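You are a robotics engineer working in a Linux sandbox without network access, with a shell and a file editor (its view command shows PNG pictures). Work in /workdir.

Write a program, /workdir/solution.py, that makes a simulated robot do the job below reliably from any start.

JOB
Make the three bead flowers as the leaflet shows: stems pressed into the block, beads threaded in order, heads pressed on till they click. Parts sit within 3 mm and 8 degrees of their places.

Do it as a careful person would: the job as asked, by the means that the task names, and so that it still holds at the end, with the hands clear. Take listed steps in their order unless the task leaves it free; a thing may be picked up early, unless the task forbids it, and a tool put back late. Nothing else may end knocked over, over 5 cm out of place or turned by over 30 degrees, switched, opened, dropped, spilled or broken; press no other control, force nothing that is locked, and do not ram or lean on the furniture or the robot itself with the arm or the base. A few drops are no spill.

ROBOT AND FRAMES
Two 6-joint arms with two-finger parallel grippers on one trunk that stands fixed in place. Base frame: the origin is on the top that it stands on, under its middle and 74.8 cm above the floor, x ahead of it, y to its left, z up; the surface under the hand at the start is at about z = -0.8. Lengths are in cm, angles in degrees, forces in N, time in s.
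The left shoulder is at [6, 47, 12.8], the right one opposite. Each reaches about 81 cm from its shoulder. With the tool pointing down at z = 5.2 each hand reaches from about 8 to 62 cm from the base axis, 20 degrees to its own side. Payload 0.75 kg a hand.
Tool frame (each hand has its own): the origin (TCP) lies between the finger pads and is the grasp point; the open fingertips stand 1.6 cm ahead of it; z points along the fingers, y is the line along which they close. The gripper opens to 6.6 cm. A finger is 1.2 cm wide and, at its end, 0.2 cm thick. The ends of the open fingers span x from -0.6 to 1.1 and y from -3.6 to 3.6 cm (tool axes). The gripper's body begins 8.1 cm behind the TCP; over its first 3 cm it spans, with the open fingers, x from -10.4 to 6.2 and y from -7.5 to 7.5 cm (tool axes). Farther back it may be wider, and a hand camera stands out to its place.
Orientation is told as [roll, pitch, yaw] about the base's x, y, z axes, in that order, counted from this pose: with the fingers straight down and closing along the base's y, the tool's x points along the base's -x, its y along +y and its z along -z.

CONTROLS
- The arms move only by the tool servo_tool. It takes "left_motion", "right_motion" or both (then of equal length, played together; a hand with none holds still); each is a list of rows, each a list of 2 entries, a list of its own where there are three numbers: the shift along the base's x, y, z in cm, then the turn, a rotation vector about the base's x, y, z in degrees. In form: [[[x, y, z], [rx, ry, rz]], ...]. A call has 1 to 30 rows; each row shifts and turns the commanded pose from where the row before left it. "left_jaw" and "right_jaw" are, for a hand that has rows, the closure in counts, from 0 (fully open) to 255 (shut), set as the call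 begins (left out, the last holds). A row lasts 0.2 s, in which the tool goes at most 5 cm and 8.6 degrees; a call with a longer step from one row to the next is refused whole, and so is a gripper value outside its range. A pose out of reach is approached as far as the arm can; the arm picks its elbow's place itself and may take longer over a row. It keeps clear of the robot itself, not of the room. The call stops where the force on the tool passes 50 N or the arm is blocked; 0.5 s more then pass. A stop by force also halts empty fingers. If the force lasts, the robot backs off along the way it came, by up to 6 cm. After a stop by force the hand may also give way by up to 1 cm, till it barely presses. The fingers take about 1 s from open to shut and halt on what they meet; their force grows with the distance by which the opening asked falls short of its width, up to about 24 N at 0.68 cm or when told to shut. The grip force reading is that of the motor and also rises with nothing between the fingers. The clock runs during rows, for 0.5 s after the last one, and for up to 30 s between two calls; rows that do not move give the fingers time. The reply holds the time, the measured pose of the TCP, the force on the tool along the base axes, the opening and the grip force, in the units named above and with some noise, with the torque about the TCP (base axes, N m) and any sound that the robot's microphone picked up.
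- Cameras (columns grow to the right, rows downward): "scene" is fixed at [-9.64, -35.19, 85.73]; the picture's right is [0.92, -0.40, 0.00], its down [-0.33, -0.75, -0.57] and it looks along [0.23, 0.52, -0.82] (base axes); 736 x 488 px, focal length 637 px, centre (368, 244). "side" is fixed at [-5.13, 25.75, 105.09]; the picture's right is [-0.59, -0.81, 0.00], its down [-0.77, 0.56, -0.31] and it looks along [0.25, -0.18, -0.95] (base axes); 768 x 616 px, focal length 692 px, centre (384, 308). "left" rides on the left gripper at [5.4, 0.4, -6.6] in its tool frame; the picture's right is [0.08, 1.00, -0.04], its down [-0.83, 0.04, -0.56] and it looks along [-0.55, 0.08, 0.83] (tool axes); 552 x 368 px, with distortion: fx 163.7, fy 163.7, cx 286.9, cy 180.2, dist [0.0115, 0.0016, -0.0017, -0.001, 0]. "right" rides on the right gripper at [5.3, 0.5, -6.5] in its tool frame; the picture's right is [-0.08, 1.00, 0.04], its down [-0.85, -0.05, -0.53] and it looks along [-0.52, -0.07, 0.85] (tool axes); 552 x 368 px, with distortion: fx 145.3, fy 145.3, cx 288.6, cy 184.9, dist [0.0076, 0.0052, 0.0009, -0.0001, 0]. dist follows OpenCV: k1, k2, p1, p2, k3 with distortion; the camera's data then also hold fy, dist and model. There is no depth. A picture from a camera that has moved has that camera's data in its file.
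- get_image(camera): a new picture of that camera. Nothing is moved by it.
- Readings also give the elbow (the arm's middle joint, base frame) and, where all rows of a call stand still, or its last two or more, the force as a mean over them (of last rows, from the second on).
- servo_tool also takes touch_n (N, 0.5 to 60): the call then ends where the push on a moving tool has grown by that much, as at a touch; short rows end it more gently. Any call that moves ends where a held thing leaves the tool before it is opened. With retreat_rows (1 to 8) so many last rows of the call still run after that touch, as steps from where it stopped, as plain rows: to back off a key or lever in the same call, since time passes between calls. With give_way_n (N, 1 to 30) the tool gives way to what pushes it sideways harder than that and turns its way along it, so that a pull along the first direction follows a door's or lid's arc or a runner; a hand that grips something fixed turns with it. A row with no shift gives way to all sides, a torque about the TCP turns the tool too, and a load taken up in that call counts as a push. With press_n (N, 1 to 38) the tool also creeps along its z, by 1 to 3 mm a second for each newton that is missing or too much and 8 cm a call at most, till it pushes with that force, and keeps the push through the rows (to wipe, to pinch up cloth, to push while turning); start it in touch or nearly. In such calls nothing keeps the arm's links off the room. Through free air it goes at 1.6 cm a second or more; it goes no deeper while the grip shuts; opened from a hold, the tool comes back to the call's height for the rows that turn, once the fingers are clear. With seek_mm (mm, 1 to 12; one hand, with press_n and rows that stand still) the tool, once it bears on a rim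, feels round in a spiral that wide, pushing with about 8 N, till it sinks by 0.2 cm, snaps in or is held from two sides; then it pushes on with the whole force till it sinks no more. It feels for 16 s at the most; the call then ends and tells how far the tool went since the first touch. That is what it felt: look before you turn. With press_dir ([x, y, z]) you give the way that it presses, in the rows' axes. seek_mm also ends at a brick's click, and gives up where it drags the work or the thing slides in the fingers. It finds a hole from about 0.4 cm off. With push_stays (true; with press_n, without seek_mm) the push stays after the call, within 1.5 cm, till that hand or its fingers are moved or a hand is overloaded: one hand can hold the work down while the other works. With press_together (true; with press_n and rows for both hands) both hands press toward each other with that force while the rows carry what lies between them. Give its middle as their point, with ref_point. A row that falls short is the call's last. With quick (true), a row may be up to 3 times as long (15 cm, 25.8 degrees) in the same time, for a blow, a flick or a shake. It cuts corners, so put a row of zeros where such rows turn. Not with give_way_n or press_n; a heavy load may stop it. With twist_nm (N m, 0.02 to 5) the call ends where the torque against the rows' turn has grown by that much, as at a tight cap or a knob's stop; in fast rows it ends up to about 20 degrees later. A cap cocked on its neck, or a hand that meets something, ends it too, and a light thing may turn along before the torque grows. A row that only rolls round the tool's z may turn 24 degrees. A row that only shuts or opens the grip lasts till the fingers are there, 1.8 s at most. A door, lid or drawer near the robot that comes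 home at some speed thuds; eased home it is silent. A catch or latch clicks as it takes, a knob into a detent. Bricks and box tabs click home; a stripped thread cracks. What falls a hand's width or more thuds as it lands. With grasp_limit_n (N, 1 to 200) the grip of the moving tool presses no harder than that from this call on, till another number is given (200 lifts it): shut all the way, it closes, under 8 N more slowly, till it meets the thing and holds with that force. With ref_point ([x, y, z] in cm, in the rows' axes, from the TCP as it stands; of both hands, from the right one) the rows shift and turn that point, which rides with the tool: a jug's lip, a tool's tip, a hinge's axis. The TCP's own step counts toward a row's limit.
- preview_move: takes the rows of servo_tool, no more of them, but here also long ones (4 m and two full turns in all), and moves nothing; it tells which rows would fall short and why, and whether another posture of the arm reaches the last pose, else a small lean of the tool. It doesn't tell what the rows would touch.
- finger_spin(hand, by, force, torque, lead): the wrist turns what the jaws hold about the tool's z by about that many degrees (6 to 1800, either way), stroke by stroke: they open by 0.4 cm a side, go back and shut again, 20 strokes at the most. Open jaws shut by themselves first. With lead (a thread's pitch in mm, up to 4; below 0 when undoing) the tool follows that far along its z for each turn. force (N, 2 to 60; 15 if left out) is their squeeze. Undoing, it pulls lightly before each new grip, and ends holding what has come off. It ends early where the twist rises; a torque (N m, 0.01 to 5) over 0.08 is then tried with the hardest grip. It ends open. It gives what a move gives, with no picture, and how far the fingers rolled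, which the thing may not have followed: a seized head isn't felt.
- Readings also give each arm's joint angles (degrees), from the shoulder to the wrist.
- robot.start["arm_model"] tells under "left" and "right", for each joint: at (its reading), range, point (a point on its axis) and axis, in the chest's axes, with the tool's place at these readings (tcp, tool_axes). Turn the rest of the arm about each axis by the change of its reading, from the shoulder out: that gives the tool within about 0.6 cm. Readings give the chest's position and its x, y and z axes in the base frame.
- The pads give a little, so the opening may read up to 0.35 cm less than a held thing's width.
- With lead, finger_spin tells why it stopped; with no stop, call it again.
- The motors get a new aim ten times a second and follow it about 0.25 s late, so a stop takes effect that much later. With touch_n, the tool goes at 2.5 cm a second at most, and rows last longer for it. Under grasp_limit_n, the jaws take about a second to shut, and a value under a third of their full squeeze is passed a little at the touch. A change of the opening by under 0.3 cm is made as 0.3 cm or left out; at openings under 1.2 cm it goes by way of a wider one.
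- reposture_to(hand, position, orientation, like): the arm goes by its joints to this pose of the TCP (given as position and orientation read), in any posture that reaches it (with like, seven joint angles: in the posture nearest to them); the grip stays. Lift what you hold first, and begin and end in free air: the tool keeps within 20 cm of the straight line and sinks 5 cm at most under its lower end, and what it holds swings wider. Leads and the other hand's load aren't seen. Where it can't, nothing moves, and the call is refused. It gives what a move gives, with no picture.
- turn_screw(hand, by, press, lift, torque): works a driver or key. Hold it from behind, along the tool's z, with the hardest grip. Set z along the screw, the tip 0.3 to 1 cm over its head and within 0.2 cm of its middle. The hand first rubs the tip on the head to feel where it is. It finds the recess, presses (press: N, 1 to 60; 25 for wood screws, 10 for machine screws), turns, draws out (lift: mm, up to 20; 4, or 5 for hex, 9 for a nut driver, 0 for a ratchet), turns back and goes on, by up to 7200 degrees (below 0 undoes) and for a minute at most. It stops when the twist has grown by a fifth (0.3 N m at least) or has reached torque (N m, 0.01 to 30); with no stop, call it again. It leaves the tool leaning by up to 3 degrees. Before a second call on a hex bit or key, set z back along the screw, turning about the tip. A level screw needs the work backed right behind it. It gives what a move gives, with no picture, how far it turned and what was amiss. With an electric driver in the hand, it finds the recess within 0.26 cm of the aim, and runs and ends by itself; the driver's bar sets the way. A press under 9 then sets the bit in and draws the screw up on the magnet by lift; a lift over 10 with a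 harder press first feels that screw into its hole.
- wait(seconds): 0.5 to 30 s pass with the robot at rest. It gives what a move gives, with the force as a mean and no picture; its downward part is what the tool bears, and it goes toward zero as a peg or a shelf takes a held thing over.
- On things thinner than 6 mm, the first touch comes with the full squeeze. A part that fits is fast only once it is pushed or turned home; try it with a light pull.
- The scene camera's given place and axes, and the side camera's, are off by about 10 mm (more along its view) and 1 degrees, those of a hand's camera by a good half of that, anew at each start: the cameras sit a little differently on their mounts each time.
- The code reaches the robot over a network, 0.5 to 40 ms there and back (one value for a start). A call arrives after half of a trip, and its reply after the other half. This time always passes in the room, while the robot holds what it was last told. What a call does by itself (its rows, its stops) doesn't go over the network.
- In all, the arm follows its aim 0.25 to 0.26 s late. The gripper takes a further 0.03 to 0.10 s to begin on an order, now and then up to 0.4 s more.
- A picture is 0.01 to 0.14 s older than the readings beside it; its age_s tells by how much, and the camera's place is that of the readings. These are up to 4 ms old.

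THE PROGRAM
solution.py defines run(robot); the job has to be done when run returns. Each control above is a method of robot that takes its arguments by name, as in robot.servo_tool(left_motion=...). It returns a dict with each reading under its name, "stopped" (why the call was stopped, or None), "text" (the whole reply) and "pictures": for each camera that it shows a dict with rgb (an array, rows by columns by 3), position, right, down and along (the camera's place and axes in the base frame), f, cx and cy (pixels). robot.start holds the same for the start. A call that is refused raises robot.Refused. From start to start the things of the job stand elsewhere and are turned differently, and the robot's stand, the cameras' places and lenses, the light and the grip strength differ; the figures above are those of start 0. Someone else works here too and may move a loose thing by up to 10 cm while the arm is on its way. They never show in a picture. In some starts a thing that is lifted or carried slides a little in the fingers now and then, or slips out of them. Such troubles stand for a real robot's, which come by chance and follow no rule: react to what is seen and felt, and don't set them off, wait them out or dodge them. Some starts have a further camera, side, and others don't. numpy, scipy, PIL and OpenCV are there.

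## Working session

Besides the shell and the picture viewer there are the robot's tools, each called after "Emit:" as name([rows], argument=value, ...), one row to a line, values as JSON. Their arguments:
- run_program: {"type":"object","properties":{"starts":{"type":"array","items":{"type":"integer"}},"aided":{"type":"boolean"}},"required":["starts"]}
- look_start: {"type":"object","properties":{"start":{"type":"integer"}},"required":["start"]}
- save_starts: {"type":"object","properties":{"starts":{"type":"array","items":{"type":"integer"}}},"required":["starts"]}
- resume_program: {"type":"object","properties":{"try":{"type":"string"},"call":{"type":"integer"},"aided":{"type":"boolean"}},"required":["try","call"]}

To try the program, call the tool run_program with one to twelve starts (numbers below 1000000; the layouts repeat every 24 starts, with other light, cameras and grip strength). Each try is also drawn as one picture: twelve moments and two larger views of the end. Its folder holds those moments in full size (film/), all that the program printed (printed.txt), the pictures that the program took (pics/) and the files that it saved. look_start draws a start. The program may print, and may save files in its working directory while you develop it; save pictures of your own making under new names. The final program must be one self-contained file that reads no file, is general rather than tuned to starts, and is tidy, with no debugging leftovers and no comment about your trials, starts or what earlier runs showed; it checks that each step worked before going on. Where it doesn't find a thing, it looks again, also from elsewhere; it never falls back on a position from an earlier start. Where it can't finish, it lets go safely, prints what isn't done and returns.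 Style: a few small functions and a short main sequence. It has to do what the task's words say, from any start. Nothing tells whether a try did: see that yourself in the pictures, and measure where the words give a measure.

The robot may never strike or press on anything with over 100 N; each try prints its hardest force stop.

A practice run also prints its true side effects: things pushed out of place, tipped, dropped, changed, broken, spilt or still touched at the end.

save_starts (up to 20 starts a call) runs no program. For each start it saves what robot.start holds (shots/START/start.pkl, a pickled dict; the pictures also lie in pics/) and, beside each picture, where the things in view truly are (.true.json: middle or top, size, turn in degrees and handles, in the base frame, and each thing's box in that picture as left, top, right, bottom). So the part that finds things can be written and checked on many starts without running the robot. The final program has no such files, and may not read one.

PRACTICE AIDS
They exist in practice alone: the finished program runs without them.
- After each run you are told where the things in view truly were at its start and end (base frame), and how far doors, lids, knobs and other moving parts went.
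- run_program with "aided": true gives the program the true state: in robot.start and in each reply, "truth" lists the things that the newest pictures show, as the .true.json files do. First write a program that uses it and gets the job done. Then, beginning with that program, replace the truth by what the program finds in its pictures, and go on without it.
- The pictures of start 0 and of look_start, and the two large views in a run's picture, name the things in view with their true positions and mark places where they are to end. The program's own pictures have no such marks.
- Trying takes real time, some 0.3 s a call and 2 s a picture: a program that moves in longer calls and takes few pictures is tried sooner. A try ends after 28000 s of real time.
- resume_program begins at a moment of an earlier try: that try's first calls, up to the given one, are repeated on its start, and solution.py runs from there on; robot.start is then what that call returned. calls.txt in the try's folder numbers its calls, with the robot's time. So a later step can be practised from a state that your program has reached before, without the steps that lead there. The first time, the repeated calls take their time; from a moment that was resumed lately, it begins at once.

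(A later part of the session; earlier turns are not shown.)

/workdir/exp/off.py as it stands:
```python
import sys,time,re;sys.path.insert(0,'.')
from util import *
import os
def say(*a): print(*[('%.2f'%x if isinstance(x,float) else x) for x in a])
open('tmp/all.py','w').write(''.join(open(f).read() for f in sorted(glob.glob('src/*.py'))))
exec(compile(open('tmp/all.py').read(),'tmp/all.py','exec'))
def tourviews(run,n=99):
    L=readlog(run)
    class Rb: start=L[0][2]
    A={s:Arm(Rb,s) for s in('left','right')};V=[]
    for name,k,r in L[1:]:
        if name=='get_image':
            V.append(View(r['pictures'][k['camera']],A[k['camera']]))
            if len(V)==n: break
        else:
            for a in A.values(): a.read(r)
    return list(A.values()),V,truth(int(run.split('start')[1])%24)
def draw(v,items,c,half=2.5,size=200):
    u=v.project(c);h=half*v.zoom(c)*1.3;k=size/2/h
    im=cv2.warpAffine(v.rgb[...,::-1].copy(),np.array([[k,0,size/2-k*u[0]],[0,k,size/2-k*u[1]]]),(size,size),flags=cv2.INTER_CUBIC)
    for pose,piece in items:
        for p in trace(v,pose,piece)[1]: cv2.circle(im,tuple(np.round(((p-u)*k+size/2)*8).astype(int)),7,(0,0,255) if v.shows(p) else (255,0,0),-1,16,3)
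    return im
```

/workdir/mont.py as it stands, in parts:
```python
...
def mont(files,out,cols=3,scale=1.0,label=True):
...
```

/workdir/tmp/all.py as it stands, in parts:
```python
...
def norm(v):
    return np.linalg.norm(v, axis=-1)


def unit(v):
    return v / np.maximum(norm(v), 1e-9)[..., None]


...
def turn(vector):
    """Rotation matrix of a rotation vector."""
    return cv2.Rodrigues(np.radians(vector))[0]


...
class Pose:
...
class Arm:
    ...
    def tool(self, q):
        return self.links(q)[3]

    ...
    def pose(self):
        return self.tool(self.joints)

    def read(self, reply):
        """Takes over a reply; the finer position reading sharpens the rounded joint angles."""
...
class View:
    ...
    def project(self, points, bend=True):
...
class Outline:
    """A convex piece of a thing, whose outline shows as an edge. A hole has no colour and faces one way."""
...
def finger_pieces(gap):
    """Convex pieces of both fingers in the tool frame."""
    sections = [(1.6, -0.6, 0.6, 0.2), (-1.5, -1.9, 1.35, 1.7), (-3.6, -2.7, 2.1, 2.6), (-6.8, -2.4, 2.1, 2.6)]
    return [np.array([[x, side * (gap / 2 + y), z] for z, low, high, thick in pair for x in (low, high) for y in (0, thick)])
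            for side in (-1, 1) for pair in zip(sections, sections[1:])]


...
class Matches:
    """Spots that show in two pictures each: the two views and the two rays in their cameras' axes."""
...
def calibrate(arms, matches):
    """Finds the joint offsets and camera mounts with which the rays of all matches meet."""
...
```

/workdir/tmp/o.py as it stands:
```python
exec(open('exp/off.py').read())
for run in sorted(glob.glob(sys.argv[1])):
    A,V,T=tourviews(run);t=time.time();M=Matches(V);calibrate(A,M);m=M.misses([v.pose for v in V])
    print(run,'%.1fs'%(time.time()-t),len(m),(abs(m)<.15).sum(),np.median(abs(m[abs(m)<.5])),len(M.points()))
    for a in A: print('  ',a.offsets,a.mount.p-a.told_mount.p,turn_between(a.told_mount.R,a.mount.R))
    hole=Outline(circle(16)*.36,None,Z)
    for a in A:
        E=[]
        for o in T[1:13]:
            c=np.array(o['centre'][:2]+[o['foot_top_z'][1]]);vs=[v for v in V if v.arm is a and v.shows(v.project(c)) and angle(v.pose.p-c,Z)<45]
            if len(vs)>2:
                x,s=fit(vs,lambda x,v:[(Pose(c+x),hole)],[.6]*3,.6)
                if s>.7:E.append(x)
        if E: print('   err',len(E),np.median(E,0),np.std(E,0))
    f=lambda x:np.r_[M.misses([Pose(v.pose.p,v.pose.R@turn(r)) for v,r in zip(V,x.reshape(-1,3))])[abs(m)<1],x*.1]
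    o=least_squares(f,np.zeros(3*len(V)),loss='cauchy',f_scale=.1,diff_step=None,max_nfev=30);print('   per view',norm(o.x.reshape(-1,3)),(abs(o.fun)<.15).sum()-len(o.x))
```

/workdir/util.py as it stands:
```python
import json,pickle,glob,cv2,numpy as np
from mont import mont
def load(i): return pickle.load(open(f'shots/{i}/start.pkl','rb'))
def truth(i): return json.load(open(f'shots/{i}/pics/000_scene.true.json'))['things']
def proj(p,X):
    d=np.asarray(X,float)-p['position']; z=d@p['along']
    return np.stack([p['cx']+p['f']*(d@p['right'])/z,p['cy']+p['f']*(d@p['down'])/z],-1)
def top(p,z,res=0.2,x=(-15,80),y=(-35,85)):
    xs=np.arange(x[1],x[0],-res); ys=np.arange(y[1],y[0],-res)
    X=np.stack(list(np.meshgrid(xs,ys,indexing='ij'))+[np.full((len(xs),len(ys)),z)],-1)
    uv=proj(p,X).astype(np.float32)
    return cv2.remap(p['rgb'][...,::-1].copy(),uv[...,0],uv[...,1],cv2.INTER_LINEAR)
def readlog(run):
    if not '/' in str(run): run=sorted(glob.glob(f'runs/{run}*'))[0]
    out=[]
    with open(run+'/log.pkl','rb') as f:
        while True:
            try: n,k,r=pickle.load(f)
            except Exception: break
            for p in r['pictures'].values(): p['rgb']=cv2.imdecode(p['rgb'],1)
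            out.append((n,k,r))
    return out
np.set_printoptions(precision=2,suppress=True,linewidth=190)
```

Emit:
run_program(starts=[72,73,74,75,76,77,78,79,80,81,82,83])

```text
start 72: the program ran to its end; ended at 50 s after 46 calls; force stops 0; side effects: none; picture: runs/022_start72/film.png
truly, at the start (base frame, cm): flower block middle [32.2, 12.3, 0.8], turned -107.0 degrees; round bead middle [21.5, -0.4, 0.3], turned 167.0 degrees; disc bead middle [13.6, 24.7, -0.2], turned -56.0 degrees; round bead middle [44.3, 11.0, 0.3], turned 152.0 degrees; cube bead middle [0.7, -9.6, 0.2], turned -97.0 degrees; round bead middle [24.9, -5.9, 0.3], turned -177.0 degrees; barrel bead middle [13.4, 11.3, 0.5], turned -71.0 degrees; disc bead middle [12.1, 32.5, -0.2], turned -151.0 degrees; round bead middle [16.1, -12.4, 0.3], turned 88.0 degrees; barrel bead middle [47.4, 20.3, 0.5], turned -8.0 degrees; round bead middle [14.4, 15.7, 0.3], turned 86.0 degrees; cube bead middle [29.2, 36.4, 0.2], turned 78.0 degrees; round bead middle [34.4, -19.0, 0.3], turned -108.0 degrees; short stem middle [45.5, 41.3, 4.4], turned -24.0 degrees; forget-me-not head middle [31.0, -3.0, 0.7], turned -91.0 degrees; long stem middle [50.4, 37.6, 6.7], turned -126.0 degrees
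truly, at the end (base frame, cm): flower block middle [32.2, 12.3, 0.8], turned -107.0 degrees; round bead middle [21.5, -0.4, 0.3], turned 167.0 degrees; disc bead middle [13.6, 24.7, -0.2], turned -56.0 degrees; round bead middle [44.3, 11.0, 0.3], turned 152.0 degrees; cube bead middle [0.7, -9.6, 0.2], turned -97.0 degrees; round bead middle [24.9, -5.9, 0.3], turned -177.0 degrees; barrel bead middle [13.4, 11.3, 0.5], turned -71.0 degrees; disc bead middle [12.1, 32.5, -0.2], turned -151.0 degrees; round bead middle [16.1, -12.4, 0.3], turned 88.0 degrees; barrel bead middle [47.4, 20.3, 0.5], turned -8.0 degrees; round bead middle [14.4, 15.7, 0.3], turned 86.0 degrees; cube bead middle [29.2, 36.4, 0.2], turned 78.0 degrees; round bead middle [34.4, -19.0, 0.3], turned -108.0 degrees; short stem middle [45.5, 41.3, 4.4], turned -24.0 degrees; forget-me-not head middle [31.0, -3.0, 0.7], turned -91.0 degrees; long stem middle [50.4, 37.6, 6.7], turned -126.0 degrees

start 73: the program ran to its end; ended at 50 s after 46 calls; force stops 0; side effects: none; picture: runs/022_start73/film.png
truly, at the start (base frame, cm): flower block middle [35.5, 9.1, 1.1], turned -101.0 degrees; round bead middle [27.0, -9.6, 0.5], turned -15.0 degrees; disc bead middle [25.7, 0.0, 0.1], turned -36.0 degrees; round bead middle [48.7, 23.0, 0.5], turned 5.0 degrees; cube bead middle [33.5, -16.0, 0.5], turned -13.0 degrees; round bead middle [13.3, 17.9, 0.5], turned -160.0 degrees; barrel bead middle [27.9, -15.9, 0.8], turned -102.0 degrees; disc bead middle [51.6, 55.1, 0.1], turned -91.0 degrees; round bead middle [45.6, 12.4, 0.5], turned 154.0 degrees; barrel bead middle [26.7, 25.2, 0.8], turned 25.0 degrees; round bead middle [31.1, 53.1, 0.5], turned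 -109.0 degrees; cube bead middle [41.9, -2.2, 0.5], turned -154.0 degrees; round bead middle [22.5, 17.9, 0.5], turned -20.0 degrees; short stem middle [42.4, 44.0, 4.5], turned 129.0 degrees; forget-me-not head middle [21.3, 36.1, 0.9], turned -173.0 degrees; long stem middle [47.4, 41.1, 6.8], turned -119.0 degrees
truly, at the end (base frame, cm): flower block middle [35.5, 9.1, 1.1], turned -101.0 degrees; round bead middle [27.0, -9.6, 0.5], turned -15.0 degrees; disc bead middle [25.7, 0.0, 0.1], turned -36.0 degrees; round bead middle [48.7, 23.0, 0.5], turned 5.0 degrees; cube bead middle [33.5, -16.0, 0.5], turned -13.0 degrees; round bead middle [13.3, 17.9, 0.5], turned -160.0 degrees; barrel bead middle [27.9, -15.9, 0.8], turned -102.0 degrees; disc bead middle [51.6, 55.1, 0.1], turned -91.0 degrees; round bead middle [45.6, 12.4, 0.5], turned 154.0 degrees; barrel bead middle [26.7, 25.2, 0.8], turned 25.0 degrees; round bead middle [31.1, 53.1, 0.5], turned -109.0 degrees; cube bead middle [41.9, -2.2, 0.5], turned -154.0 degrees; round bead middle [22.5, 17.9, 0.5], turned -20.0 degrees; short stem middle [42.4, 44.0, 4.5], turned 129.0 degrees; forget-me-not head middle [21.3, 36.1, 0.9], turned -173.0 degrees; long stem middle [47.4, 41.1, 6.8], turned -119.0 degrees

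start 74: the program ran to its end; ended at 49 s after 46 calls; force stops 0; side effects: none; picture: runs/022_start74/film.png
truly, at the start (base frame, cm): flower block middle [29.8, 7.4, 1.2], turned 86.0 degrees; round bead middle [48.0, 35.5, 0.7], turned 52.0 degrees; disc bead middle [28.9, 23.5, 0.2], turned -7.0 degrees; round bead middle [30.6, -21.9, 0.7], turned 121.0 degrees; cube bead middle [38.8, 23.1, 0.6], turned 108.0 degrees; round bead middle [30.4, -11.5, 0.7], turned -14.0 degrees; barrel bead middle [16.7, 21.7, 0.9], turned -62.0 degrees; disc bead middle [21.3, 26.8, 0.2], turned 8.0 degrees; round bead middle [12.1, 11.6, 0.7], turned -12.0 degrees; barrel bead middle [8.4, 0.5, 0.9], turned -136.0 degrees; round bead middle [21.7, 13.3, 0.7], turned 90.0 degrees; cube bead middle [37.9, 13.2, 0.6], turned -154.0 degrees; round bead middle [12.8, -14.5, 0.7], turned 177.0 degrees; short stem middle [28.1, 45.8, 4.9], turned 124.0 degrees; forget-me-not head middle [40.0, 3.2, 1.1], turned 86.0 degrees; long stem middle [40.5, 42.9, 7.3], turned -103.0 degrees
truly, at the end (base frame, cm): flower block middle [29.8, 7.4, 1.2], turned 86.0 degrees; round bead middle [48.0, 35.5, 0.7], turned 52.0 degrees; disc bead middle [28.9, 23.5, 0.2], turned -7.0 degrees; round bead middle [30.6, -21.9, 0.7], turned 121.0 degrees; cube bead middle [38.8, 23.1, 0.6], turned 108.0 degrees; round bead middle [30.4, -11.5, 0.7], turned -14.0 degrees; barrel bead middle [16.7, 21.7, 0.9], turned -62.0 degrees; disc bead middle [21.3, 26.8, 0.2], turned 8.0 degrees; round bead middle [12.1, 11.6, 0.7], turned -12.0 degrees; barrel bead middle [8.4, 0.5, 0.9], turned -136.0 degrees; round bead middle [21.7, 13.3, 0.7], turned 90.0 degrees;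 cube bead middle [37.9, 13.2, 0.6], turned -154.0 degrees; round bead middle [12.8, -14.5, 0.7], turned 177.0 degrees; short stem middle [28.1, 45.8, 4.9], turned 124.0 degrees; forget-me-not head middle [40.0, 3.2, 1.1], turned 86.0 degrees; long stem middle [40.5, 42.9, 7.3], turned -103.0 degrees

start 75: the program ran to its end; ended at 49 s after 46 calls; force stops 0; side effects: none; picture: runs/022_start75/film.png
truly, at the start (base frame, cm): flower block middle [36.2, 21.4, 0.9], turned 168.0 degrees; round bead middle [40.3, 40.3, 0.3], turned 8.0 degrees; disc bead middle [18.4, 3.7, -0.2], turned -74.0 degrees; round bead middle [46.2, -1.4, 0.3], turned 96.0 degrees; cube bead middle [37.3, -7.8, 0.2], turned 119.0 degrees; round bead middle [26.2, 11.4, 0.3], turned 149.0 degrees; barrel bead middle [10.8, -5.4, 0.5], turned 93.0 degrees; disc bead middle [18.2, 60.7, -0.2], turned -39.0 degrees; round bead middle [23.9, 40.8, 0.3], turned 11.0 degrees; barrel bead middle [7.5, 29.3, 0.5], turned 154.0 degrees; round bead middle [17.2, 13.1, 0.3], turned 142.0 degrees; cube bead middle [38.7, 12.4, 0.2], turned 10.0 degrees; round bead middle [30.9, 33.0, 0.3], turned -64.0 degrees; short stem middle [29.8, 55.5, 4.6], turned -80.0 degrees; forget-me-not head middle [36.4, 47.1, 0.7], turned -136.0 degrees; long stem middle [41.2, 61.9, 7.1], turned -60.0 degrees
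truly, at the end (base frame, cm): flower block middle [36.2, 21.4, 0.9], turned 168.0 degrees; round bead middle [40.3, 40.3, 0.3], turned 8.0 degrees; disc bead middle [18.4, 3.7, -0.2], turned -74.0 degrees; round bead middle [46.2, -1.4, 0.3], turned 96.0 degrees; cube bead middle [37.3, -7.8, 0.2], turned 119.0 degrees; round bead middle [26.2, 11.4, 0.3], turned 149.0 degrees; barrel bead middle [10.8, -5.4, 0.5], turned 93.0 degrees; disc bead middle [18.2, 60.7, -0.2], turned -39.0 degrees; round bead middle [23.9, 40.8, 0.3], turned 11.0 degrees; barrel bead middle [7.5, 29.3, 0.5], turned 154.0 degrees; round bead middle [17.2, 13.1, 0.3], turned 142.0 degrees; cube bead middle [38.7, 12.4, 0.2], turned 10.0 degrees; round bead middle [30.9, 33.0, 0.3], turned -64.0 degrees; short stem middle [29.8, 55.5, 4.6], turned -80.0 degrees; forget-me-not head middle [36.4, 47.1, 0.7], turned -136.0 degrees; long stem middle [41.2, 61.9, 7.1], turned -60.0 degrees

start 76: the program ran to its end; ended at 50 s after 46 calls; force stops 0; side effects: none; picture: runs/022_start76/film.png
truly, at the start (base frame, cm): flower block middle [24.2, 11.1, 1.2], turned 1.0 degrees; round bead middle [36.3, 55.5, 0.7], turned 165.0 degrees; disc bead middle [38.0, 1.9, 0.3], turned 169.0 degrees; round bead middle [30.8, -7.2, 0.7], turned -48.0 degrees; cube bead middle [40.8, 39.8, 0.7], turned 3.0 degrees; round bead middle [32.2, -1.8, 0.7], turned -133.0 degrees; barrel bead middle [26.9, -9.4, 1.0], turned 45.0 degrees; disc bead middle [26.2, 47.8, 0.3], turned -108.0 degrees; round bead middle [57.3, 49.1, 0.7], turned 83.0 degrees; barrel bead middle [22.1, 34.7, 1.0], turned -83.0 degrees; round bead middle [42.8, 11.3, 0.7], turned 4.0 degrees;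 cube bead middle [47.6, 38.3, 0.7], turned -33.0 degrees; round bead middle [44.0, -12.4, 0.7], turned -134.0 degrees; short stem middle [35.3, 48.5, 4.7], turned 34.0 degrees; forget-me-not head middle [34.1, -13.5, 1.1], turned -19.0 degrees; long stem middle [46.5, 45.4, 7.0], turned -105.0 degrees
truly, at the end (base frame, cm): flower block middle [24.2, 11.1, 1.2], turned 1.0 degrees; round bead middle [36.3, 55.5, 0.7], turned 165.0 degrees; disc bead middle [38.0, 1.9, 0.3], turned 169.0 degrees; round bead middle [30.8, -7.2, 0.7], turned -48.0 degrees; cube bead middle [40.8, 39.8, 0.7], turned 3.0 degrees; round bead middle [32.2, -1.8, 0.7], turned -133.0 degrees; barrel bead middle [26.9, -9.4, 1.0], turned 45.0 degrees; disc bead middle [26.2, 47.8, 0.3], turned -108.0 degrees; round bead middle [57.3, 49.1, 0.7], turned 83.0 degrees; barrel bead middle [22.1, 34.7, 1.0], turned -83.0 degrees; round bead middle [42.8, 11.3, 0.7], turned 4.0 degrees; cube bead middle [47.6, 38.3, 0.7], turned -33.0 degrees; round bead middle [44.0, -12.4, 0.7], turned -134.0 degrees; short stem middle [35.3, 48.5, 4.7], turned 34.0 degrees; forget-me-not head middle [34.1, -13.5, 1.1], turned -19.0 degrees; long stem middle [46.5, 45.4, 7.0], turned -105.0 degrees

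start 77: the program ran to its end; ended at 50 s after 46 calls; force stops 0; side effects: none; picture: runs/022_start77/film.png
truly, at the start (base frame, cm): flower block middle [27.0, 21.3, 1.1], turned -88.0 degrees; round bead middle [33.6, 3.7, 0.6], turned -115.0 degrees; disc bead middle [20.0, 35.6, 0.1], turned 165.0 degrees; round bead middle [36.0, 28.7, 0.6], turned 138.0 degrees; cube bead middle [21.1, 5.3, 0.5], turned 97.0 degrees; round bead middle [40.6, 28.8, 0.6], turned 37.0 degrees; barrel bead middle [10.3, 32.1, 0.8], turned -6.0 degrees; disc bead middle [52.9, 50.6, 0.1], turned 87.0 degrees; round bead middle [25.7, 38.0, 0.6], turned -5.0 degrees; barrel bead middle [35.4, 15.4, 0.8], turned -159.0 degrees; round bead middle [9.1, 15.8, 0.6], turned 141.0 degrees; cube bead middle [9.4, -12.4, 0.5], turned -174.0 degrees; round bead middle [41.8, 3.5, 0.6], turned 114.0 degrees; short stem middle [29.8, 57.8, 4.8], turned 89.0 degrees; forget-me-not head middle [42.5, 11.8, 1.0], turned 98.0 degrees; long stem middle [35.8, 60.1, 7.2], turned -68.0 degrees
truly, at the end (base frame, cm): flower block middle [27.0, 21.3, 1.1], turned -88.0 degrees; round bead middle [33.6, 3.7, 0.6], turned -115.0 degrees; disc bead middle [20.0, 35.6, 0.1], turned 165.0 degrees; round bead middle [36.0, 28.7, 0.6], turned 138.0 degrees; cube bead middle [21.1, 5.3, 0.5], turned 97.0 degrees; round bead middle [40.6, 28.8, 0.6], turned 37.0 degrees; barrel bead middle [10.3, 32.1, 0.8], turned -6.0 degrees; disc bead middle [52.9, 50.6, 0.1], turned 87.0 degrees; round bead middle [25.7, 38.0, 0.6], turned -5.0 degrees; barrel bead middle [35.4, 15.4, 0.8], turned -159.0 degrees; round bead middle [9.1, 15.8, 0.6], turned 141.0 degrees; cube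 bead middle [9.4, -12.4, 0.5], turned -174.0 degrees; round bead middle [41.8, 3.5, 0.6], turned 114.0 degrees; short stem middle [29.8, 57.8, 4.8], turned 89.0 degrees; forget-me-not head middle [42.5, 11.8, 1.0], turned 98.0 degrees; long stem middle [35.8, 60.1, 7.2], turned -68.0 degrees

start 78: the program ran to its end; ended at 48 s after 46 calls; force stops 0; side effects: none; picture: runs/022_start78/film.png
truly, at the start (base frame, cm): flower block middle [29.5, 16.5, 1.3], turned 162.0 degrees; round bead middle [56.2, 38.2, 0.7], turned -53.0 degrees; disc bead middle [11.9, 1.0, 0.3], turned 31.0 degrees; round bead middle [27.0, 42.1, 0.7], turned -93.0 degrees; cube bead middle [31.3, -15.0, 0.7], turned 156.0 degrees; round bead middle [35.9, -6.4, 0.7], turned 144.0 degrees; barrel bead middle [11.1, 35.0, 1.0], turned 50.0 degrees; disc bead middle [19.8, 32.8, 0.3], turned -178.0 degrees; round bead middle [19.0, -7.5, 0.7], turned -146.0 degrees; barrel bead middle [26.1, 1.8, 1.0], turned -36.0 degrees; round bead middle [10.5, -4.1, 0.7], turned -2.0 degrees; cube bead middle [42.7, -12.7, 0.7], turned 79.0 degrees; round bead middle [34.2, -10.9, 0.7], turned -171.0 degrees; short stem middle [31.4, 54.6, 5.0], turned 105.0 degrees; forget-me-not head middle [43.7, 27.2, 1.2], turned -10.0 degrees; long stem middle [37.2, 52.6, 7.5], turned -108.0 degrees
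truly, at the end (base frame, cm): flower block middle [29.5, 16.5, 1.3], turned 162.0 degrees; round bead middle [56.2, 38.2, 0.7], turned -53.0 degrees; disc bead middle [11.9, 1.0, 0.3], turned 31.0 degrees; round bead middle [27.0, 42.1, 0.7], turned -93.0 degrees; cube bead middle [31.3, -15.0, 0.7], turned 156.0 degrees; round bead middle [35.9, -6.4, 0.7], turned 144.0 degrees; barrel bead middle [11.1, 35.0, 1.0], turned 50.0 degrees; disc bead middle [19.8, 32.8, 0.3], turned -178.0 degrees; round bead middle [19.0, -7.5, 0.7], turned -146.0 degrees; barrel bead middle [26.1, 1.8, 1.0], turned -36.0 degrees; round bead middle [10.5, -4.1, 0.7], turned -2.0 degrees; cube bead middle [42.7, -12.7, 0.7], turned 79.0 degrees; round bead middle [34.2, -10.9, 0.7], turned -171.0 degrees; short stem middle [31.4, 54.6, 5.0], turned 105.0 degrees; forget-me-not head middle [43.7, 27.2, 1.2], turned -10.0 degrees; long stem middle [37.2, 52.6, 7.5], turned -108.0 degrees

start 79: the program ran to its end; ended at 49 s after 46 calls; force stops 0; side effects: none; picture: runs/022_start79/film.png
truly, at the start (base frame, cm): flower block middle [33.6, 4.7, 0.9], turned -12.0 degrees; round bead middle [40.9, -4.4, 0.4], turned 43.0 degrees; disc bead middle [17.1, 21.4, 0.0], turned 73.0 degrees; round bead middle [35.1, -11.8, 0.4], turned 132.0 degrees; cube bead middle [39.1, 20.7, 0.4], turned -10.0 degrees; round bead middle [21.7, 28.2, 0.4], turned 18.0 degrees; barrel bead middle [29.3, -17.0, 0.7], turned 20.0 degrees; disc bead middle [50.7, 46.1, 0.0], turned 52.0 degrees; round bead middle [30.2, -7.9, 0.4], turned 141.0 degrees; barrel bead middle [18.6, 8.2, 0.7], turned 37.0 degrees; round bead middle [27.1, -4.8, 0.4], turned -129.0 degrees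; cube bead middle [38.4, -19.6, 0.4], turned -128.0 degrees; round bead middle [26.0, 17.7, 0.4], turned 8.0 degrees; short stem middle [43.3, 34.6, 4.3], turned 89.0 degrees; forget-me-not head middle [53.3, -22.3, 0.8], turned -50.0 degrees; long stem middle [54.5, 34.9, 6.5], turned -88.0 degrees
truly, at the end (base frame, cm): flower block middle [33.6, 4.7, 0.9], turned -12.0 degrees; round bead middle [40.9, -4.4, 0.4], turned 43.0 degrees; disc bead middle [17.1, 21.4, 0.0], turned 73.0 degrees; round bead middle [35.1, -11.8, 0.4], turned 132.0 degrees; cube bead middle [39.1, 20.7, 0.4], turned -10.0 degrees; round bead middle [21.7, 28.2, 0.4], turned 18.0 degrees; barrel bead middle [29.3, -17.0, 0.7], turned 20.0 degrees; disc bead middle [50.7, 46.1, 0.0], turned 52.0 degrees; round bead middle [30.2, -7.9, 0.4], turned 141.0 degrees; barrel bead middle [18.6, 8.2, 0.7], turned 37.0 degrees; round bead middle [27.1, -4.8, 0.4], turned -129.0 degrees; cube bead middle [38.4, -19.6, 0.4], turned -128.0 degrees; round bead middle [26.0, 17.7, 0.4], turned 8.0 degrees; short stem middle [43.3, 34.6, 4.3], turned 89.0 degrees; forget-me-not head middle [53.3, -22.3, 0.8], turned -50.0 degrees; long stem middle [54.5, 34.9, 6.5], turned -88.0 degrees

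start 80: the program ran to its end; ended at 47 s after 46 calls; force stops 0; side effects: none; picture: runs/022_start80/film.png
truly, at the start (base frame, cm): flower block middle [27.0, 20.6, 1.4], turned 166.0 degrees; round bead middle [21.5, 11.3, 0.8], turned 34.0 degrees; disc bead middle [34.4, -11.7, 0.3], turned 23.0 degrees; round bead middle [48.7, 38.2, 0.8], turned 70.0 degrees; cube bead middle [50.1, 27.4, 0.8], turned 70.0 degrees; round bead middle [26.1, 6.4, 0.8], turned -100.0 degrees; barrel bead middle [26.9, 11.4, 1.1], turned 0.0 degrees; disc bead middle [37.6, 33.2, 0.3], turned -108.0 degrees; round bead middle [26.7, 29.1, 0.8], turned -39.0 degrees; barrel bead middle [43.7, 11.0, 1.1], turned -122.0 degrees; round bead middle [34.1, -7.1, 0.8], turned 117.0 degrees; cube bead middle [15.2, 8.9, 0.8], turned -6.0 degrees; round bead middle [32.5, -3.2, 0.8], turned -111.0 degrees; short stem middle [49.1, 46.6, 5.2], turned -58.0 degrees; forget-me-not head middle [44.1, 1.7, 1.3], turned -154.0 degrees; long stem middle [55.2, 44.8, 7.7], turned -106.0 degrees
truly, at the end (base frame, cm): flower block middle [27.0, 20.6, 1.4], turned 166.0 degrees; round bead middle [21.5, 11.3, 0.8], turned 34.0 degrees; disc bead middle [34.4, -11.7, 0.3], turned 23.0 degrees; round bead middle [48.7, 38.2, 0.8], turned 70.0 degrees; cube bead middle [50.1, 27.4, 0.8], turned 70.0 degrees; round bead middle [26.1, 6.4, 0.8], turned -100.0 degrees; barrel bead middle [26.9, 11.4, 1.1], turned 0.0 degrees; disc bead middle [37.6, 33.2, 0.3], turned -108.0 degrees; round bead middle [26.7, 29.1, 0.8], turned -39.0 degrees; barrel bead middle [43.7, 11.0, 1.1], turned -122.0 degrees; round bead middle [34.1, -7.1, 0.8], turned 117.0 degrees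; cube bead middle [15.2, 8.9, 0.8], turned -6.0 degrees; round bead middle [32.5, -3.2, 0.8], turned -111.0 degrees; short stem middle [49.1, 46.6, 5.2], turned -58.0 degrees; forget-me-not head middle [44.1, 1.7, 1.3], turned -154.0 degrees; long stem middle [55.2, 44.8, 7.7], turned -106.0 degrees

start 81: the program ran to its end; ended at 47 s after 46 calls; force stops 0; side effects: none; picture: runs/022_start81/film.png
truly, at the start (base frame, cm): flower block middle [18.7, 21.6, 1.0], turned -106.0 degrees; round bead middle [34.7, 20.9, 0.4], turned 147.0 degrees; disc bead middle [31.1, 11.9, -0.1], turned 31.0 degrees; round bead middle [48.4, 53.9, 0.4], turned -104.0 degrees; cube bead middle [8.2, 10.7, 0.3], turned -99.0 degrees; round bead middle [31.3, 6.3, 0.4], turned 1.0 degrees; barrel bead middle [43.9, 37.5, 0.6], turned 174.0 degrees; disc bead middle [25.9, 40.5, -0.1], turned -17.0 degrees; round bead middle [42.6, 17.2, 0.4], turned -24.0 degrees; barrel bead middle [49.6, 12.5, 0.6], turned -150.0 degrees; round bead middle [54.3, 52.0, 0.4], turned -59.0 degrees; cube bead middle [36.5, 1.2, 0.3], turned 167.0 degrees; round bead middle [29.7, -5.7, 0.4], turned 85.0 degrees; short stem middle [21.7, 55.5, 4.8], turned 94.0 degrees; forget-me-not head middle [28.3, 47.6, 0.8], turned -152.0 degrees; long stem middle [33.8, 60.7, 7.3], turned -66.0 degrees
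truly, at the end (base frame, cm): flower block middle [18.7, 21.6, 1.0], turned -106.0 degrees; round bead middle [34.7, 20.9, 0.4], turned 147.0 degrees; disc bead middle [31.1, 11.9, -0.1], turned 31.0 degrees; round bead middle [48.4, 53.9, 0.4], turned -104.0 degrees; cube bead middle [8.2, 10.7, 0.3], turned -99.0 degrees; round bead middle [31.3, 6.3, 0.4], turned 1.0 degrees; barrel bead middle [43.9, 37.5, 0.6], turned 174.0 degrees; disc bead middle [25.9, 40.5, -0.1], turned -17.0 degrees; round bead middle [42.6, 17.2, 0.4], turned -24.0 degrees; barrel bead middle [49.6, 12.5, 0.6], turned -150.0 degrees; round bead middle [54.3, 52.0, 0.4], turned -59.0 degrees; cube bead middle [36.5, 1.2, 0.3], turned 167.0 degrees; round bead middle [29.7, -5.7, 0.4], turned 85.0 degrees; short stem middle [21.7, 55.5, 4.8], turned 94.0 degrees; forget-me-not head middle [28.3, 47.6, 0.8], turned -152.0 degrees; long stem middle [33.8, 60.7, 7.3], turned -66.0 degrees

start 82: the program ran to its end; ended at 49 s after 46 calls; force stops 0; side effects: none; picture: runs/022_start82/film.png
truly, at the start (base frame, cm): flower block middle [32.9, 19.2, 1.1], turned -106.0 degrees; round bead middle [44.8, 15.5, 0.5], turned -51.0 degrees; disc bead middle [25.1, -12.9, 0.1], turned 160.0 degrees; round bead middle [18.4, 33.0, 0.5], turned 78.0 degrees; cube bead middle [41.9, -12.0, 0.5], turned 25.0 degrees; round bead middle [14.0, 8.8, 0.5], turned 103.0 degrees; barrel bead middle [8.8, -7.5, 0.8], turned 163.0 degrees; disc bead middle [44.2, 31.0, 0.1], turned 87.0 degrees; round bead middle [44.6, 8.4, 0.5], turned -163.0 degrees; barrel bead middle [36.7, -0.6, 0.8], turned -104.0 degrees; round bead middle [19.0, 22.7, 0.5], turned -178.0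 degrees; cube bead middle [36.9, 54.0, 0.5], turned -177.0 degrees; round bead middle [26.8, 0.2, 0.5], turned 89.0 degrees; short stem middle [36.0, 45.7, 4.5], turned 4.0 degrees; forget-me-not head middle [33.1, 35.1, 0.9], turned -102.0 degrees; long stem middle [41.4, 44.1, 6.7], turned -105.0 degrees
truly, at the end (base frame, cm): flower block middle [32.9, 19.2, 1.1], turned -106.0 degrees; round bead middle [44.8, 15.5, 0.5], turned -51.0 degrees; disc bead middle [25.1, -12.9, 0.1], turned 160.0 degrees; round bead middle [18.4, 33.0, 0.5], turned 78.0 degrees; cube bead middle [41.9, -12.0, 0.5], turned 25.0 degrees; round bead middle [14.0, 8.8, 0.5], turned 103.0 degrees; barrel bead middle [8.8, -7.5, 0.8], turned 163.0 degrees; disc bead middle [44.2, 31.0, 0.1], turned 87.0 degrees; round bead middle [44.6, 8.4, 0.5], turned -163.0 degrees; barrel bead middle [36.7, -0.6, 0.8], turned -104.0 degrees; round bead middle [19.0, 22.7, 0.5], turned -178.0 degrees; cube bead middle [36.9, 54.0, 0.5], turned -177.0 degrees; round bead middle [26.8, 0.2, 0.5], turned 89.0 degrees; short stem middle [36.0, 45.7, 4.5], turned 4.0 degrees; forget-me-not head middle [33.1, 35.1, 0.9], turned -102.0 degrees; long stem middle [41.4, 44.1, 6.7], turned -105.0 degrees

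start 83: the program ran to its end; ended at 48 s after 46 calls; force stops 0; side effects: none; picture: runs/022_start83/film.png
truly, at the start (base frame, cm): flower block middle [29.1, 20.8, 1.1], turned -83.0 degrees; round bead middle [32.0, 3.1, 0.5], turned -142.0 degrees; disc bead middle [24.9, -11.6, 0.0], turned -150.0 degrees; round bead middle [25.8, 37.7, 0.5], turned -47.0 degrees; cube bead middle [53.3, -0.5, 0.5], turned 36.0 degrees; round bead middle [14.9, 13.5, 0.5], turned -40.0 degrees; barrel bead middle [15.8, -12.5, 0.8], turned 4.0 degrees; disc bead middle [32.5, 57.6, 0.0], turned -5.0 degrees; round bead middle [14.6, 23.6, 0.5], turned 22.0 degrees; barrel bead middle [38.5, 39.1, 0.8], turned -107.0 degrees; round bead middle [40.7, 28.0, 0.5], turned -132.0 degrees; cube bead middle [37.0, 19.2, 0.5], turned -30.0 degrees; round bead middle [26.2, -0.3, 0.5], turned 158.0 degrees; short stem middle [36.2, 48.0, 4.7], turned 31.0 degrees; forget-me-not head middle [20.8, 3.0, 0.9], turned 141.0 degrees; long stem middle [47.6, 53.0, 7.1], turned -66.0 degrees
truly, at the end (base frame, cm): flower block middle [29.1, 20.8, 1.1], turned -83.0 degrees; round bead middle [32.0, 3.1, 0.5], turned -142.0 degrees; disc bead middle [24.9, -11.6, 0.0], turned -150.0 degrees; round bead middle [25.8, 37.7, 0.5], turned -47.0 degrees; cube bead middle [53.3, -0.5, 0.5], turned 36.0 degrees; round bead middle [14.9, 13.5, 0.5], turned -40.0 degrees; barrel bead middle [15.8, -12.5, 0.8], turned 4.0 degrees; disc bead middle [32.5, 57.6, 0.0], turned -5.0 degrees; round bead middle [14.6, 23.6, 0.5], turned 22.0 degrees; barrel bead middle [38.5, 39.1, 0.8], turned -107.0 degrees; round bead middle [40.7, 28.0, 0.5], turned -132.0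 degrees; cube bead middle [37.0, 19.2, 0.5], turned -30.0 degrees; round bead middle [26.2, -0.3, 0.5], turned 158.0 degrees; short stem middle [36.2, 48.0, 4.7], turned 31.0 degrees; forget-me-not head middle [20.8, 3.0, 0.9], turned 141.0 degrees; long stem middle [47.6, 53.0, 7.1], turned -66.0 degrees
```

```bash
cd /workdir && time python3 tmp/o.py 'runs/022*' | grep -v '^   \['
```

```text
Traceback (most recent call last):
  File "/workdir/tmp/o.py", line 3, in <module>
    A,V,T=tourviews(run);t=time.time();M=Matches(V);calibrate(A,M);m=M.misses([v.pose for v in V])
          ~~~~~~~~~^^^^^
  File "<string>", line 13, in tourviews
KeyError: 'scene'

real	0m0.531s
user	0m0.671s
sys	0m0.064s
```

```bash
cd /workdir && sed -i 's/def tourviews(run,n=99)/def tourviews(run,n=21)/' exp/off.py && time python3 tmp/o.py 'runs/022*' | grep -v '^   \['
```

```text
runs/022_start72 1.8s 3035 1009 0.0600145674013709 867
   err 7 [ 0.41 -0.09  0.03] [0.1  0.17 0.05]
   per view [0.67 0.28 0.31 0.26 0.12 0.09 0.18 0.09 0.13 0.15 0.03 0.1  0.22 0.28 0.16 0.1  0.11 0.15 0.07 0.16 0.44] 1024
runs/022_start73 1.7s 3010 1010 0.06192867225566431 851
   err 8 [0.49 0.   0.26] [0.04 0.04 0.09]
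   err 4 [0.46 0.12 0.47] [0.03 0.05 0.11]
   per view [0.31 0.36 0.32 0.32 0.32 0.17 0.17 0.25 0.17 0.13 0.26 0.29 0.29 0.31 0.23 0.23 0.16 0.28 0.18 0.21 0.3 ] 1038
runs/022_start74 1.8s 3071 1035 0.061042280350259534 902
   err 10 [-0.13 -0.1  -0.18] [0.12 0.13 0.05]
   err 4 [-0.43 -0.24 -0.18] [0.05 0.07 0.08]
   per view [0.14 0.14 0.15 0.1  0.14 0.11 0.15 0.06 0.2  0.1  0.07 0.23 0.12 0.2  0.19 0.31 0.18 0.16 0.13 0.14 0.16] 1049
runs/022_start75 2.1s 4171 1390 0.06182338916063307 1070
   err 8 [-0.35  0.1  -0.05] [0.17 0.11 0.09]
   err 5 [-0.22  0.26  0.09] [0.1  0.13 0.08]
   per view [0.14 0.14 0.16 0.15 0.18 0.22 0.2  0.27 0.22 0.15 0.18 0.13 0.17 0.25 0.27 0.37 0.19 0.27 0.26 0.27 0.37] 1422
runs/022_start76 1.7s 3047 1016 0.05585368898292398 845
   err 8 [-0.3  -0.36  0.04] [0.21 0.11 0.07]
   err 3 [-0.71 -0.2  -0.17] [0.08 0.06 0.06]
   per view [0.17 0.15 0.19 0.22 0.25 0.33 0.34 0.34 0.23 0.28 0.18 0.21 0.13 0.26 0.39 0.43 0.46 0.23 0.44 0.26 0.42] 1050
runs/022_start77 1.8s 3736 1456 0.052938102237428154 1180
   err 11 [-0.55  0.   -0.01] [0.05 0.06 0.06]
   err 2 [-0.42 -0.01  0.06] [0.03 0.06 0.03]
   per view [0.25 0.2  0.11 0.15 0.11 0.05 0.07 0.1  0.11 0.07 0.11 0.2  0.15 0.45 0.19 0.11 0.22 0.06 0.18 0.26 0.31] 1480
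runs/022_start78 1.5s 2065 681 0.06258130283614738 569
   err 9 [-0.17 -0.08 -0.07] [0.11 0.08 0.08]
   err 8 [-0.08  0.27  0.09] [0.03 0.05 0.04]
   per view [0.28 0.26 0.53 0.19 0.36 0.08 0.4  0.2  0.22 0.24 0.22 0.24 0.28 0.41 0.28 0.32 0.22 0.27 0.37 0.28 0.83] 723
runs/022_start79 1.9s 3540 1301 0.05258379114696827 1096
   err 8 [-0.19 -0.15 -0.15] [0.09 0.05 0.04]
   err 6 [-0.32 -0.12 -0.1 ] [0.05 0.03 0.03]
   per view [0.22 0.15 0.17 0.13 0.05 0.06 0.05 0.06 0.14 0.11 0.09 0.03 0.07 0.16 0.13 0.15 0.08 0.1  0.14 0.1  0.09] 1320
runs/022_start80 1.8s 3002 931 0.06995337537643173 774
   err 1 [-0.53  0.3  -0.32] [0. 0. 0.]
   err 3 [-0.49  0.33 -0.5 ] [0.1  0.13 0.06]
   per view [0.22 0.29 0.3  0.21 0.24 0.13 0.19 0.2  0.15 0.21 0.15 0.09 0.33 0.14 0.19 0.18 0.04 0.2  0.18 0.18 0.46] 955
runs/022_start81 1.7s 3740 1502 0.051323532061696604 1198
   err 11 [-0.07 -0.08  0.08] [0.06 0.04 0.03]
   err 3 [-0.06 -0.04  0.1 ] [0.01 0.01 0.01]
   per view [0.09 0.1  0.13 0.12 0.11 0.08 0.09 0.08 0.07 0.18 0.09 0.1  0.08 0.14 0.09 0.22 0.15 0.05 0.13 0.06 0.15] 1517
runs/022_start82 1.6s 2836 1002 0.06285573572429842 861
   err 6 [-0.61 -0.26 -0.15] [0.09 0.04 0.03]
   err 1 [-0.68 -0.19 -0.16] [0. 0. 0.]
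   per view [0.17 0.34 0.43 0.29 0.2  0.13 0.17 0.12 0.27 0.14 0.11 0.26 0.18 0.23 0.17 0.28 0.09 0.14 0.17 0.26 0.26] 1041
runs/022_start83 1.8s 3508 1408 0.05179777984104948 1152
   err 10 [ 0.12 -0.29 -0.31] [0.06 0.05 0.06]
   err 5 [-0.03 -0.12 -0.29] [0.05 0.07 0.1 ]
   per view [0.08 0.09 0.07 0.05 0.04 0.06 0.07 0.09 0.14 0.22 0.12 0.07 0.06 0.09 0.22 0.1  0.11 0.11 0.1  0.13 0.13] 1432
real	0m36.073s
user	0m55.448s
sys	0m3.336s
```

```bash
cd /workdir && cat > tmp/t.py <<'E'
exec(open('exp/off.py').read())
ims=[]
for run in ['runs/022_start72','runs/022_start75','runs/022_start80']:
    A,V,T=tourviews(run)
    vs=[v for v in V if v.arm is A[0]]
    v=vs[0];v.rgb=np.median([w.rgb for w in vs],0).astype(np.uint8)
    print(v.gap,v.focal)
    ims.append(cv2.resize(v.rgb[...,::-1],(450,300)))
    for s in(-1,1): ims.append(draw(v,[(v.tool,Outline(p)) for p in finger_pieces(v.gap)],v.tool([0,s*3.3,1.]),1.3,300))
mont(ims,'tmp/a.png',3)
E
python3 tmp/t.py
```

```text
6.59 [160.2 160.2]
6.59 [175.6 175.5]
6.59 [162.3 162.3]
```

View /workdir/tmp/a.png

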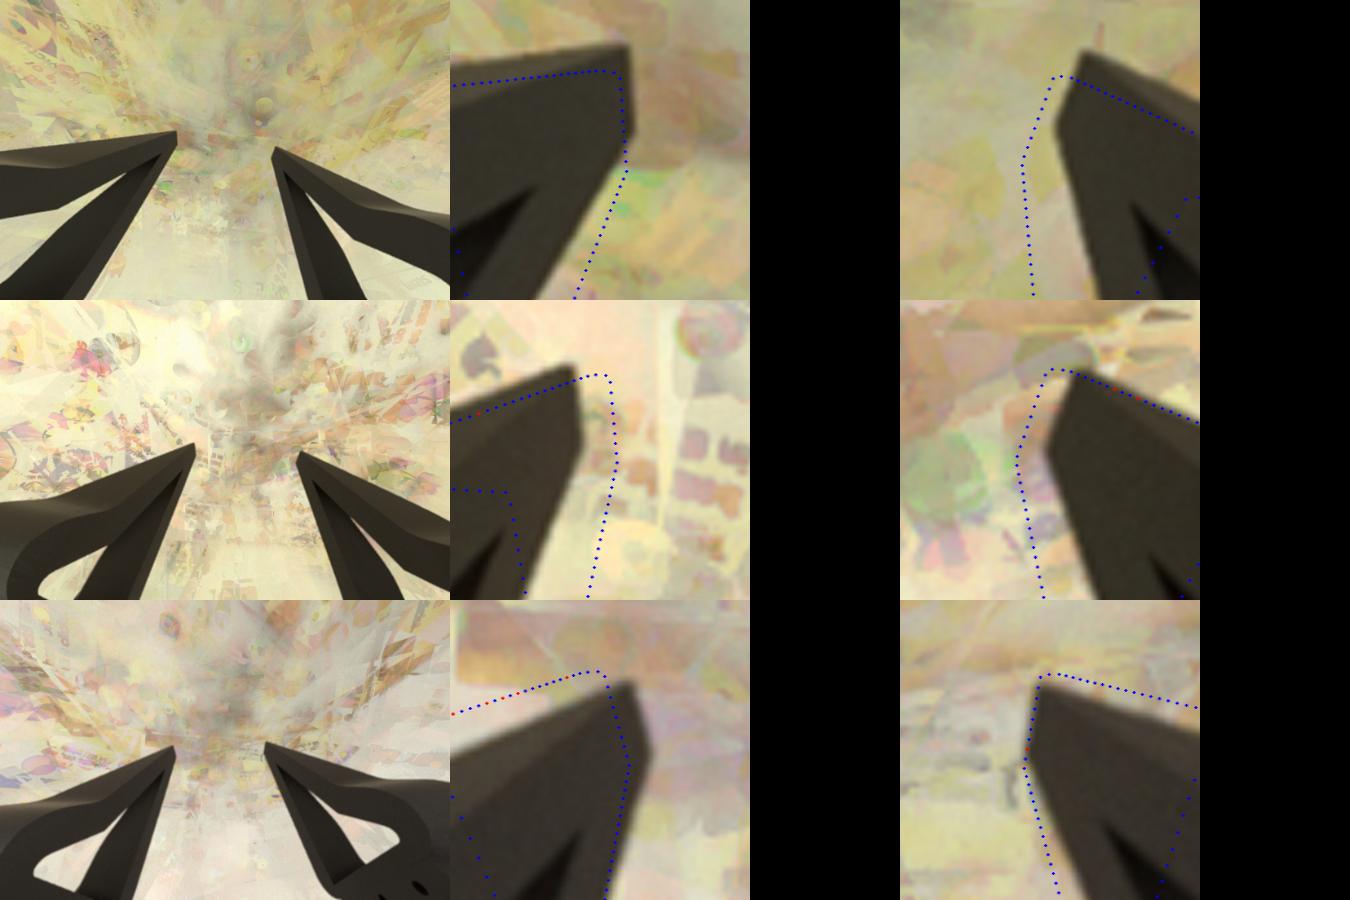

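```bash
cd /workdir && cat > tmp/t.py <<'E'
exec(open('exp/off.py').read())
D=[]
for run in sorted(glob.glob('runs/022*')):
    A,V,T=tourviews(run);calibrate(A,Matches(V))
    for a in A:
        vs=[v for v in V if v.arm is a]
        v=vs[0];v.rgb=np.median([w.rgb for w in vs],0).astype(np.uint8);v.pose=a.mount;v.told=a.told_mount;v.arm=None;v.hidden[:]=0;D.append(v)
pickle.dump(D,open('tmp/fing.pkl','wb'))
E
python3 tmp/t.py; cat > tmp/t.py <<'E'
exec(open('exp/off.py').read())
D=pickle.load(open('tmp/fing.pkl','rb'))
def piece(m,side):
    zt,y0,a0,a1,t0,b0,b1,t1,yb,c0,c1=m
    return np.array([[a0,y0,zt],[a1,y0,zt],[a0,y0+t0,zt],[a1,y0+t0,zt],[b0,y0+yb,-1.5],[b1,y0+yb,-1.5],[b0+c0,y0+t1,-1.5],[b1+c1,y0+t1,-1.5]])*[1,side,1]
m0=np.array([1.6,3.3,-.6,.6,.2,-1.5,1.35,1.7,0,0,0])
P=[]
for v in D:
    g=cv2.resize(v.rgb.mean(2).astype(np.float32),None,fx=4,fy=4,interpolation=cv2.INTER_CUBIC)
    lo,hi=cv2.erode(g,np.ones((21,21))),cv2.dilate(g,np.ones((21,21)))
    mask=(g<np.where(hi-lo>60,(lo+hi)/2,100)).astype(np.uint8)
    cs=sorted(cv2.findContours(mask,cv2.RETR_EXTERNAL,cv2.CHAIN_APPROX_NONE)[0],key=len)[-2:]
    pts=(np.concatenate(cs)[::8,0]+.5)/4-.5;per=[]
    for s in(-1,1):
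        a,b=v.project([0,s*3.3,1.6]),v.project([0,s*4,-.7])
        per.append(pts[norm(pts-a)<norm(b-a)])
    P.append(per)
def dist(px,pts):
    h=px[cv2.convexHull(px.astype(np.float32),returnPoints=False)[:,0]];n=unit(np.roll(h,-1,0)-h)[:,::-1]*[1,-1]
    return ((pts[:,None]-h)*n).sum(2).max(1)
def res(x):
    m=x[:11];out=[(m-m0)*[1,1,1,1,3,1,1,1,30,30,30]]
    for v,per,d in zip(D,P,x[11:].reshape(-1,6)):
        T=Pose(d[:3],turn(d[3:]))
        for s,pts in zip((-1,1),per): out.append(dist(v.project(T(piece(m,s))),pts)/.5)
        out.append(d/[.15,.15,.3,.3,.3,.6])
    return np.concatenate(out)
o=least_squares(res,np.r_[m0,np.zeros(6*len(D))],loss='soft_l1',max_nfev=25)
print(o.x[:11],np.sqrt(np.mean(o.fun**2))*.5);d=o.x[11:].reshape(-1,6);print(d,d.std(0))
print(np.std([(v.told*v.pose.inv)(e[:3]) for v,e in zip(D,d)],0),np.mean([(v.told*v.pose.inv)(e[:3]) for v,e in zip(D,d)],0))
ims=[]
for v,e in list(zip(D,d))[:6]:
    T=Pose(e[:3],turn(e[3:]))
    for s in(-1,1): ims.append(draw(v,[(T,Outline(piece(o.x[:11],s)))],np.array([0,s*3.6,0.]),2.6,300))
mont(ims,'tmp/a.png',4)
E
time python3 tmp/t.py
```

```text
[ 1.15  3.14  0.11  1.05  0.14 -0.78  1.62  1.24  0.23 -0.    0.  ] 0.17142784468594102
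[[ 0.03 -0.01 -0.03  0.02 -0.03 -0.12]
 [-0.2   0.02 -0.04 -0.02  0.13 -0.6 ]
 [ 0.04 -0.09  0.   -0.09 -0.12 -0.31]
 [-0.05 -0.21  0.02 -0.33 -0.06 -0.14]
 [ 0.08 -0.01  0.03 -0.06 -0.01  0.42]
 [ 0.02  0.03 -0.06 -0.07  0.08 -0.36]
 [ 0.02 -0.05 -0.01 -0.04  0.09  0.39]
 [-0.23  0.13 -0.07  0.03  0.08 -0.12]
 [-0.03  0.    0.12  0.12  0.1  -0.38]
 [-0.04 -0.08  0.15 -0.08  0.03 -0.61]
 [-0.04  0.04 -0.03  0.11  0.06  0.3 ]
 [ 0.11 -0.26  0.12 -0.26 -0.17  0.05]
 [-0.09 -0.12  0.09 -0.08  0.02  0.53]
 [-0.04 -0.16 -0.07  0.01 -0.17 -0.11]
 [ 0.07  0.03 -0.07  0.12  0.02 -0.95]
 [-0.07 -0.16 -0.01 -0.21  0.14 -0.43]
 [-0.02 -0.06 -0.01  0.05 -0.02 -0.23]
 [ 0.25 -0.16  0.02 -0.15 -0.32 -0.72]
 [ 0.05  0.05 -0.    0.04  0.    0.4 ]
 [ 0.02 -0.05  0.09 -0.22  0.11  0.02]
 [-0.   -0.06  0.08  0.14  0.06 -0.57]
 [ 0.08 -0.24  0.02 -0.09 -0.13 -0.42]
 [ 0.01  0.01  0.12  0.05  0.09 -0.04]
 [ 0.01 -0.09 -0.1  -0.04 -0.02  0.11]] [0.09 0.1  0.07 0.12 0.11 0.39]
[0.46 0.32 0.61] [-0.01 -0.09 -0.16]
real	0m9.745s
user	0m11.472s
sys	0m0.108s
```

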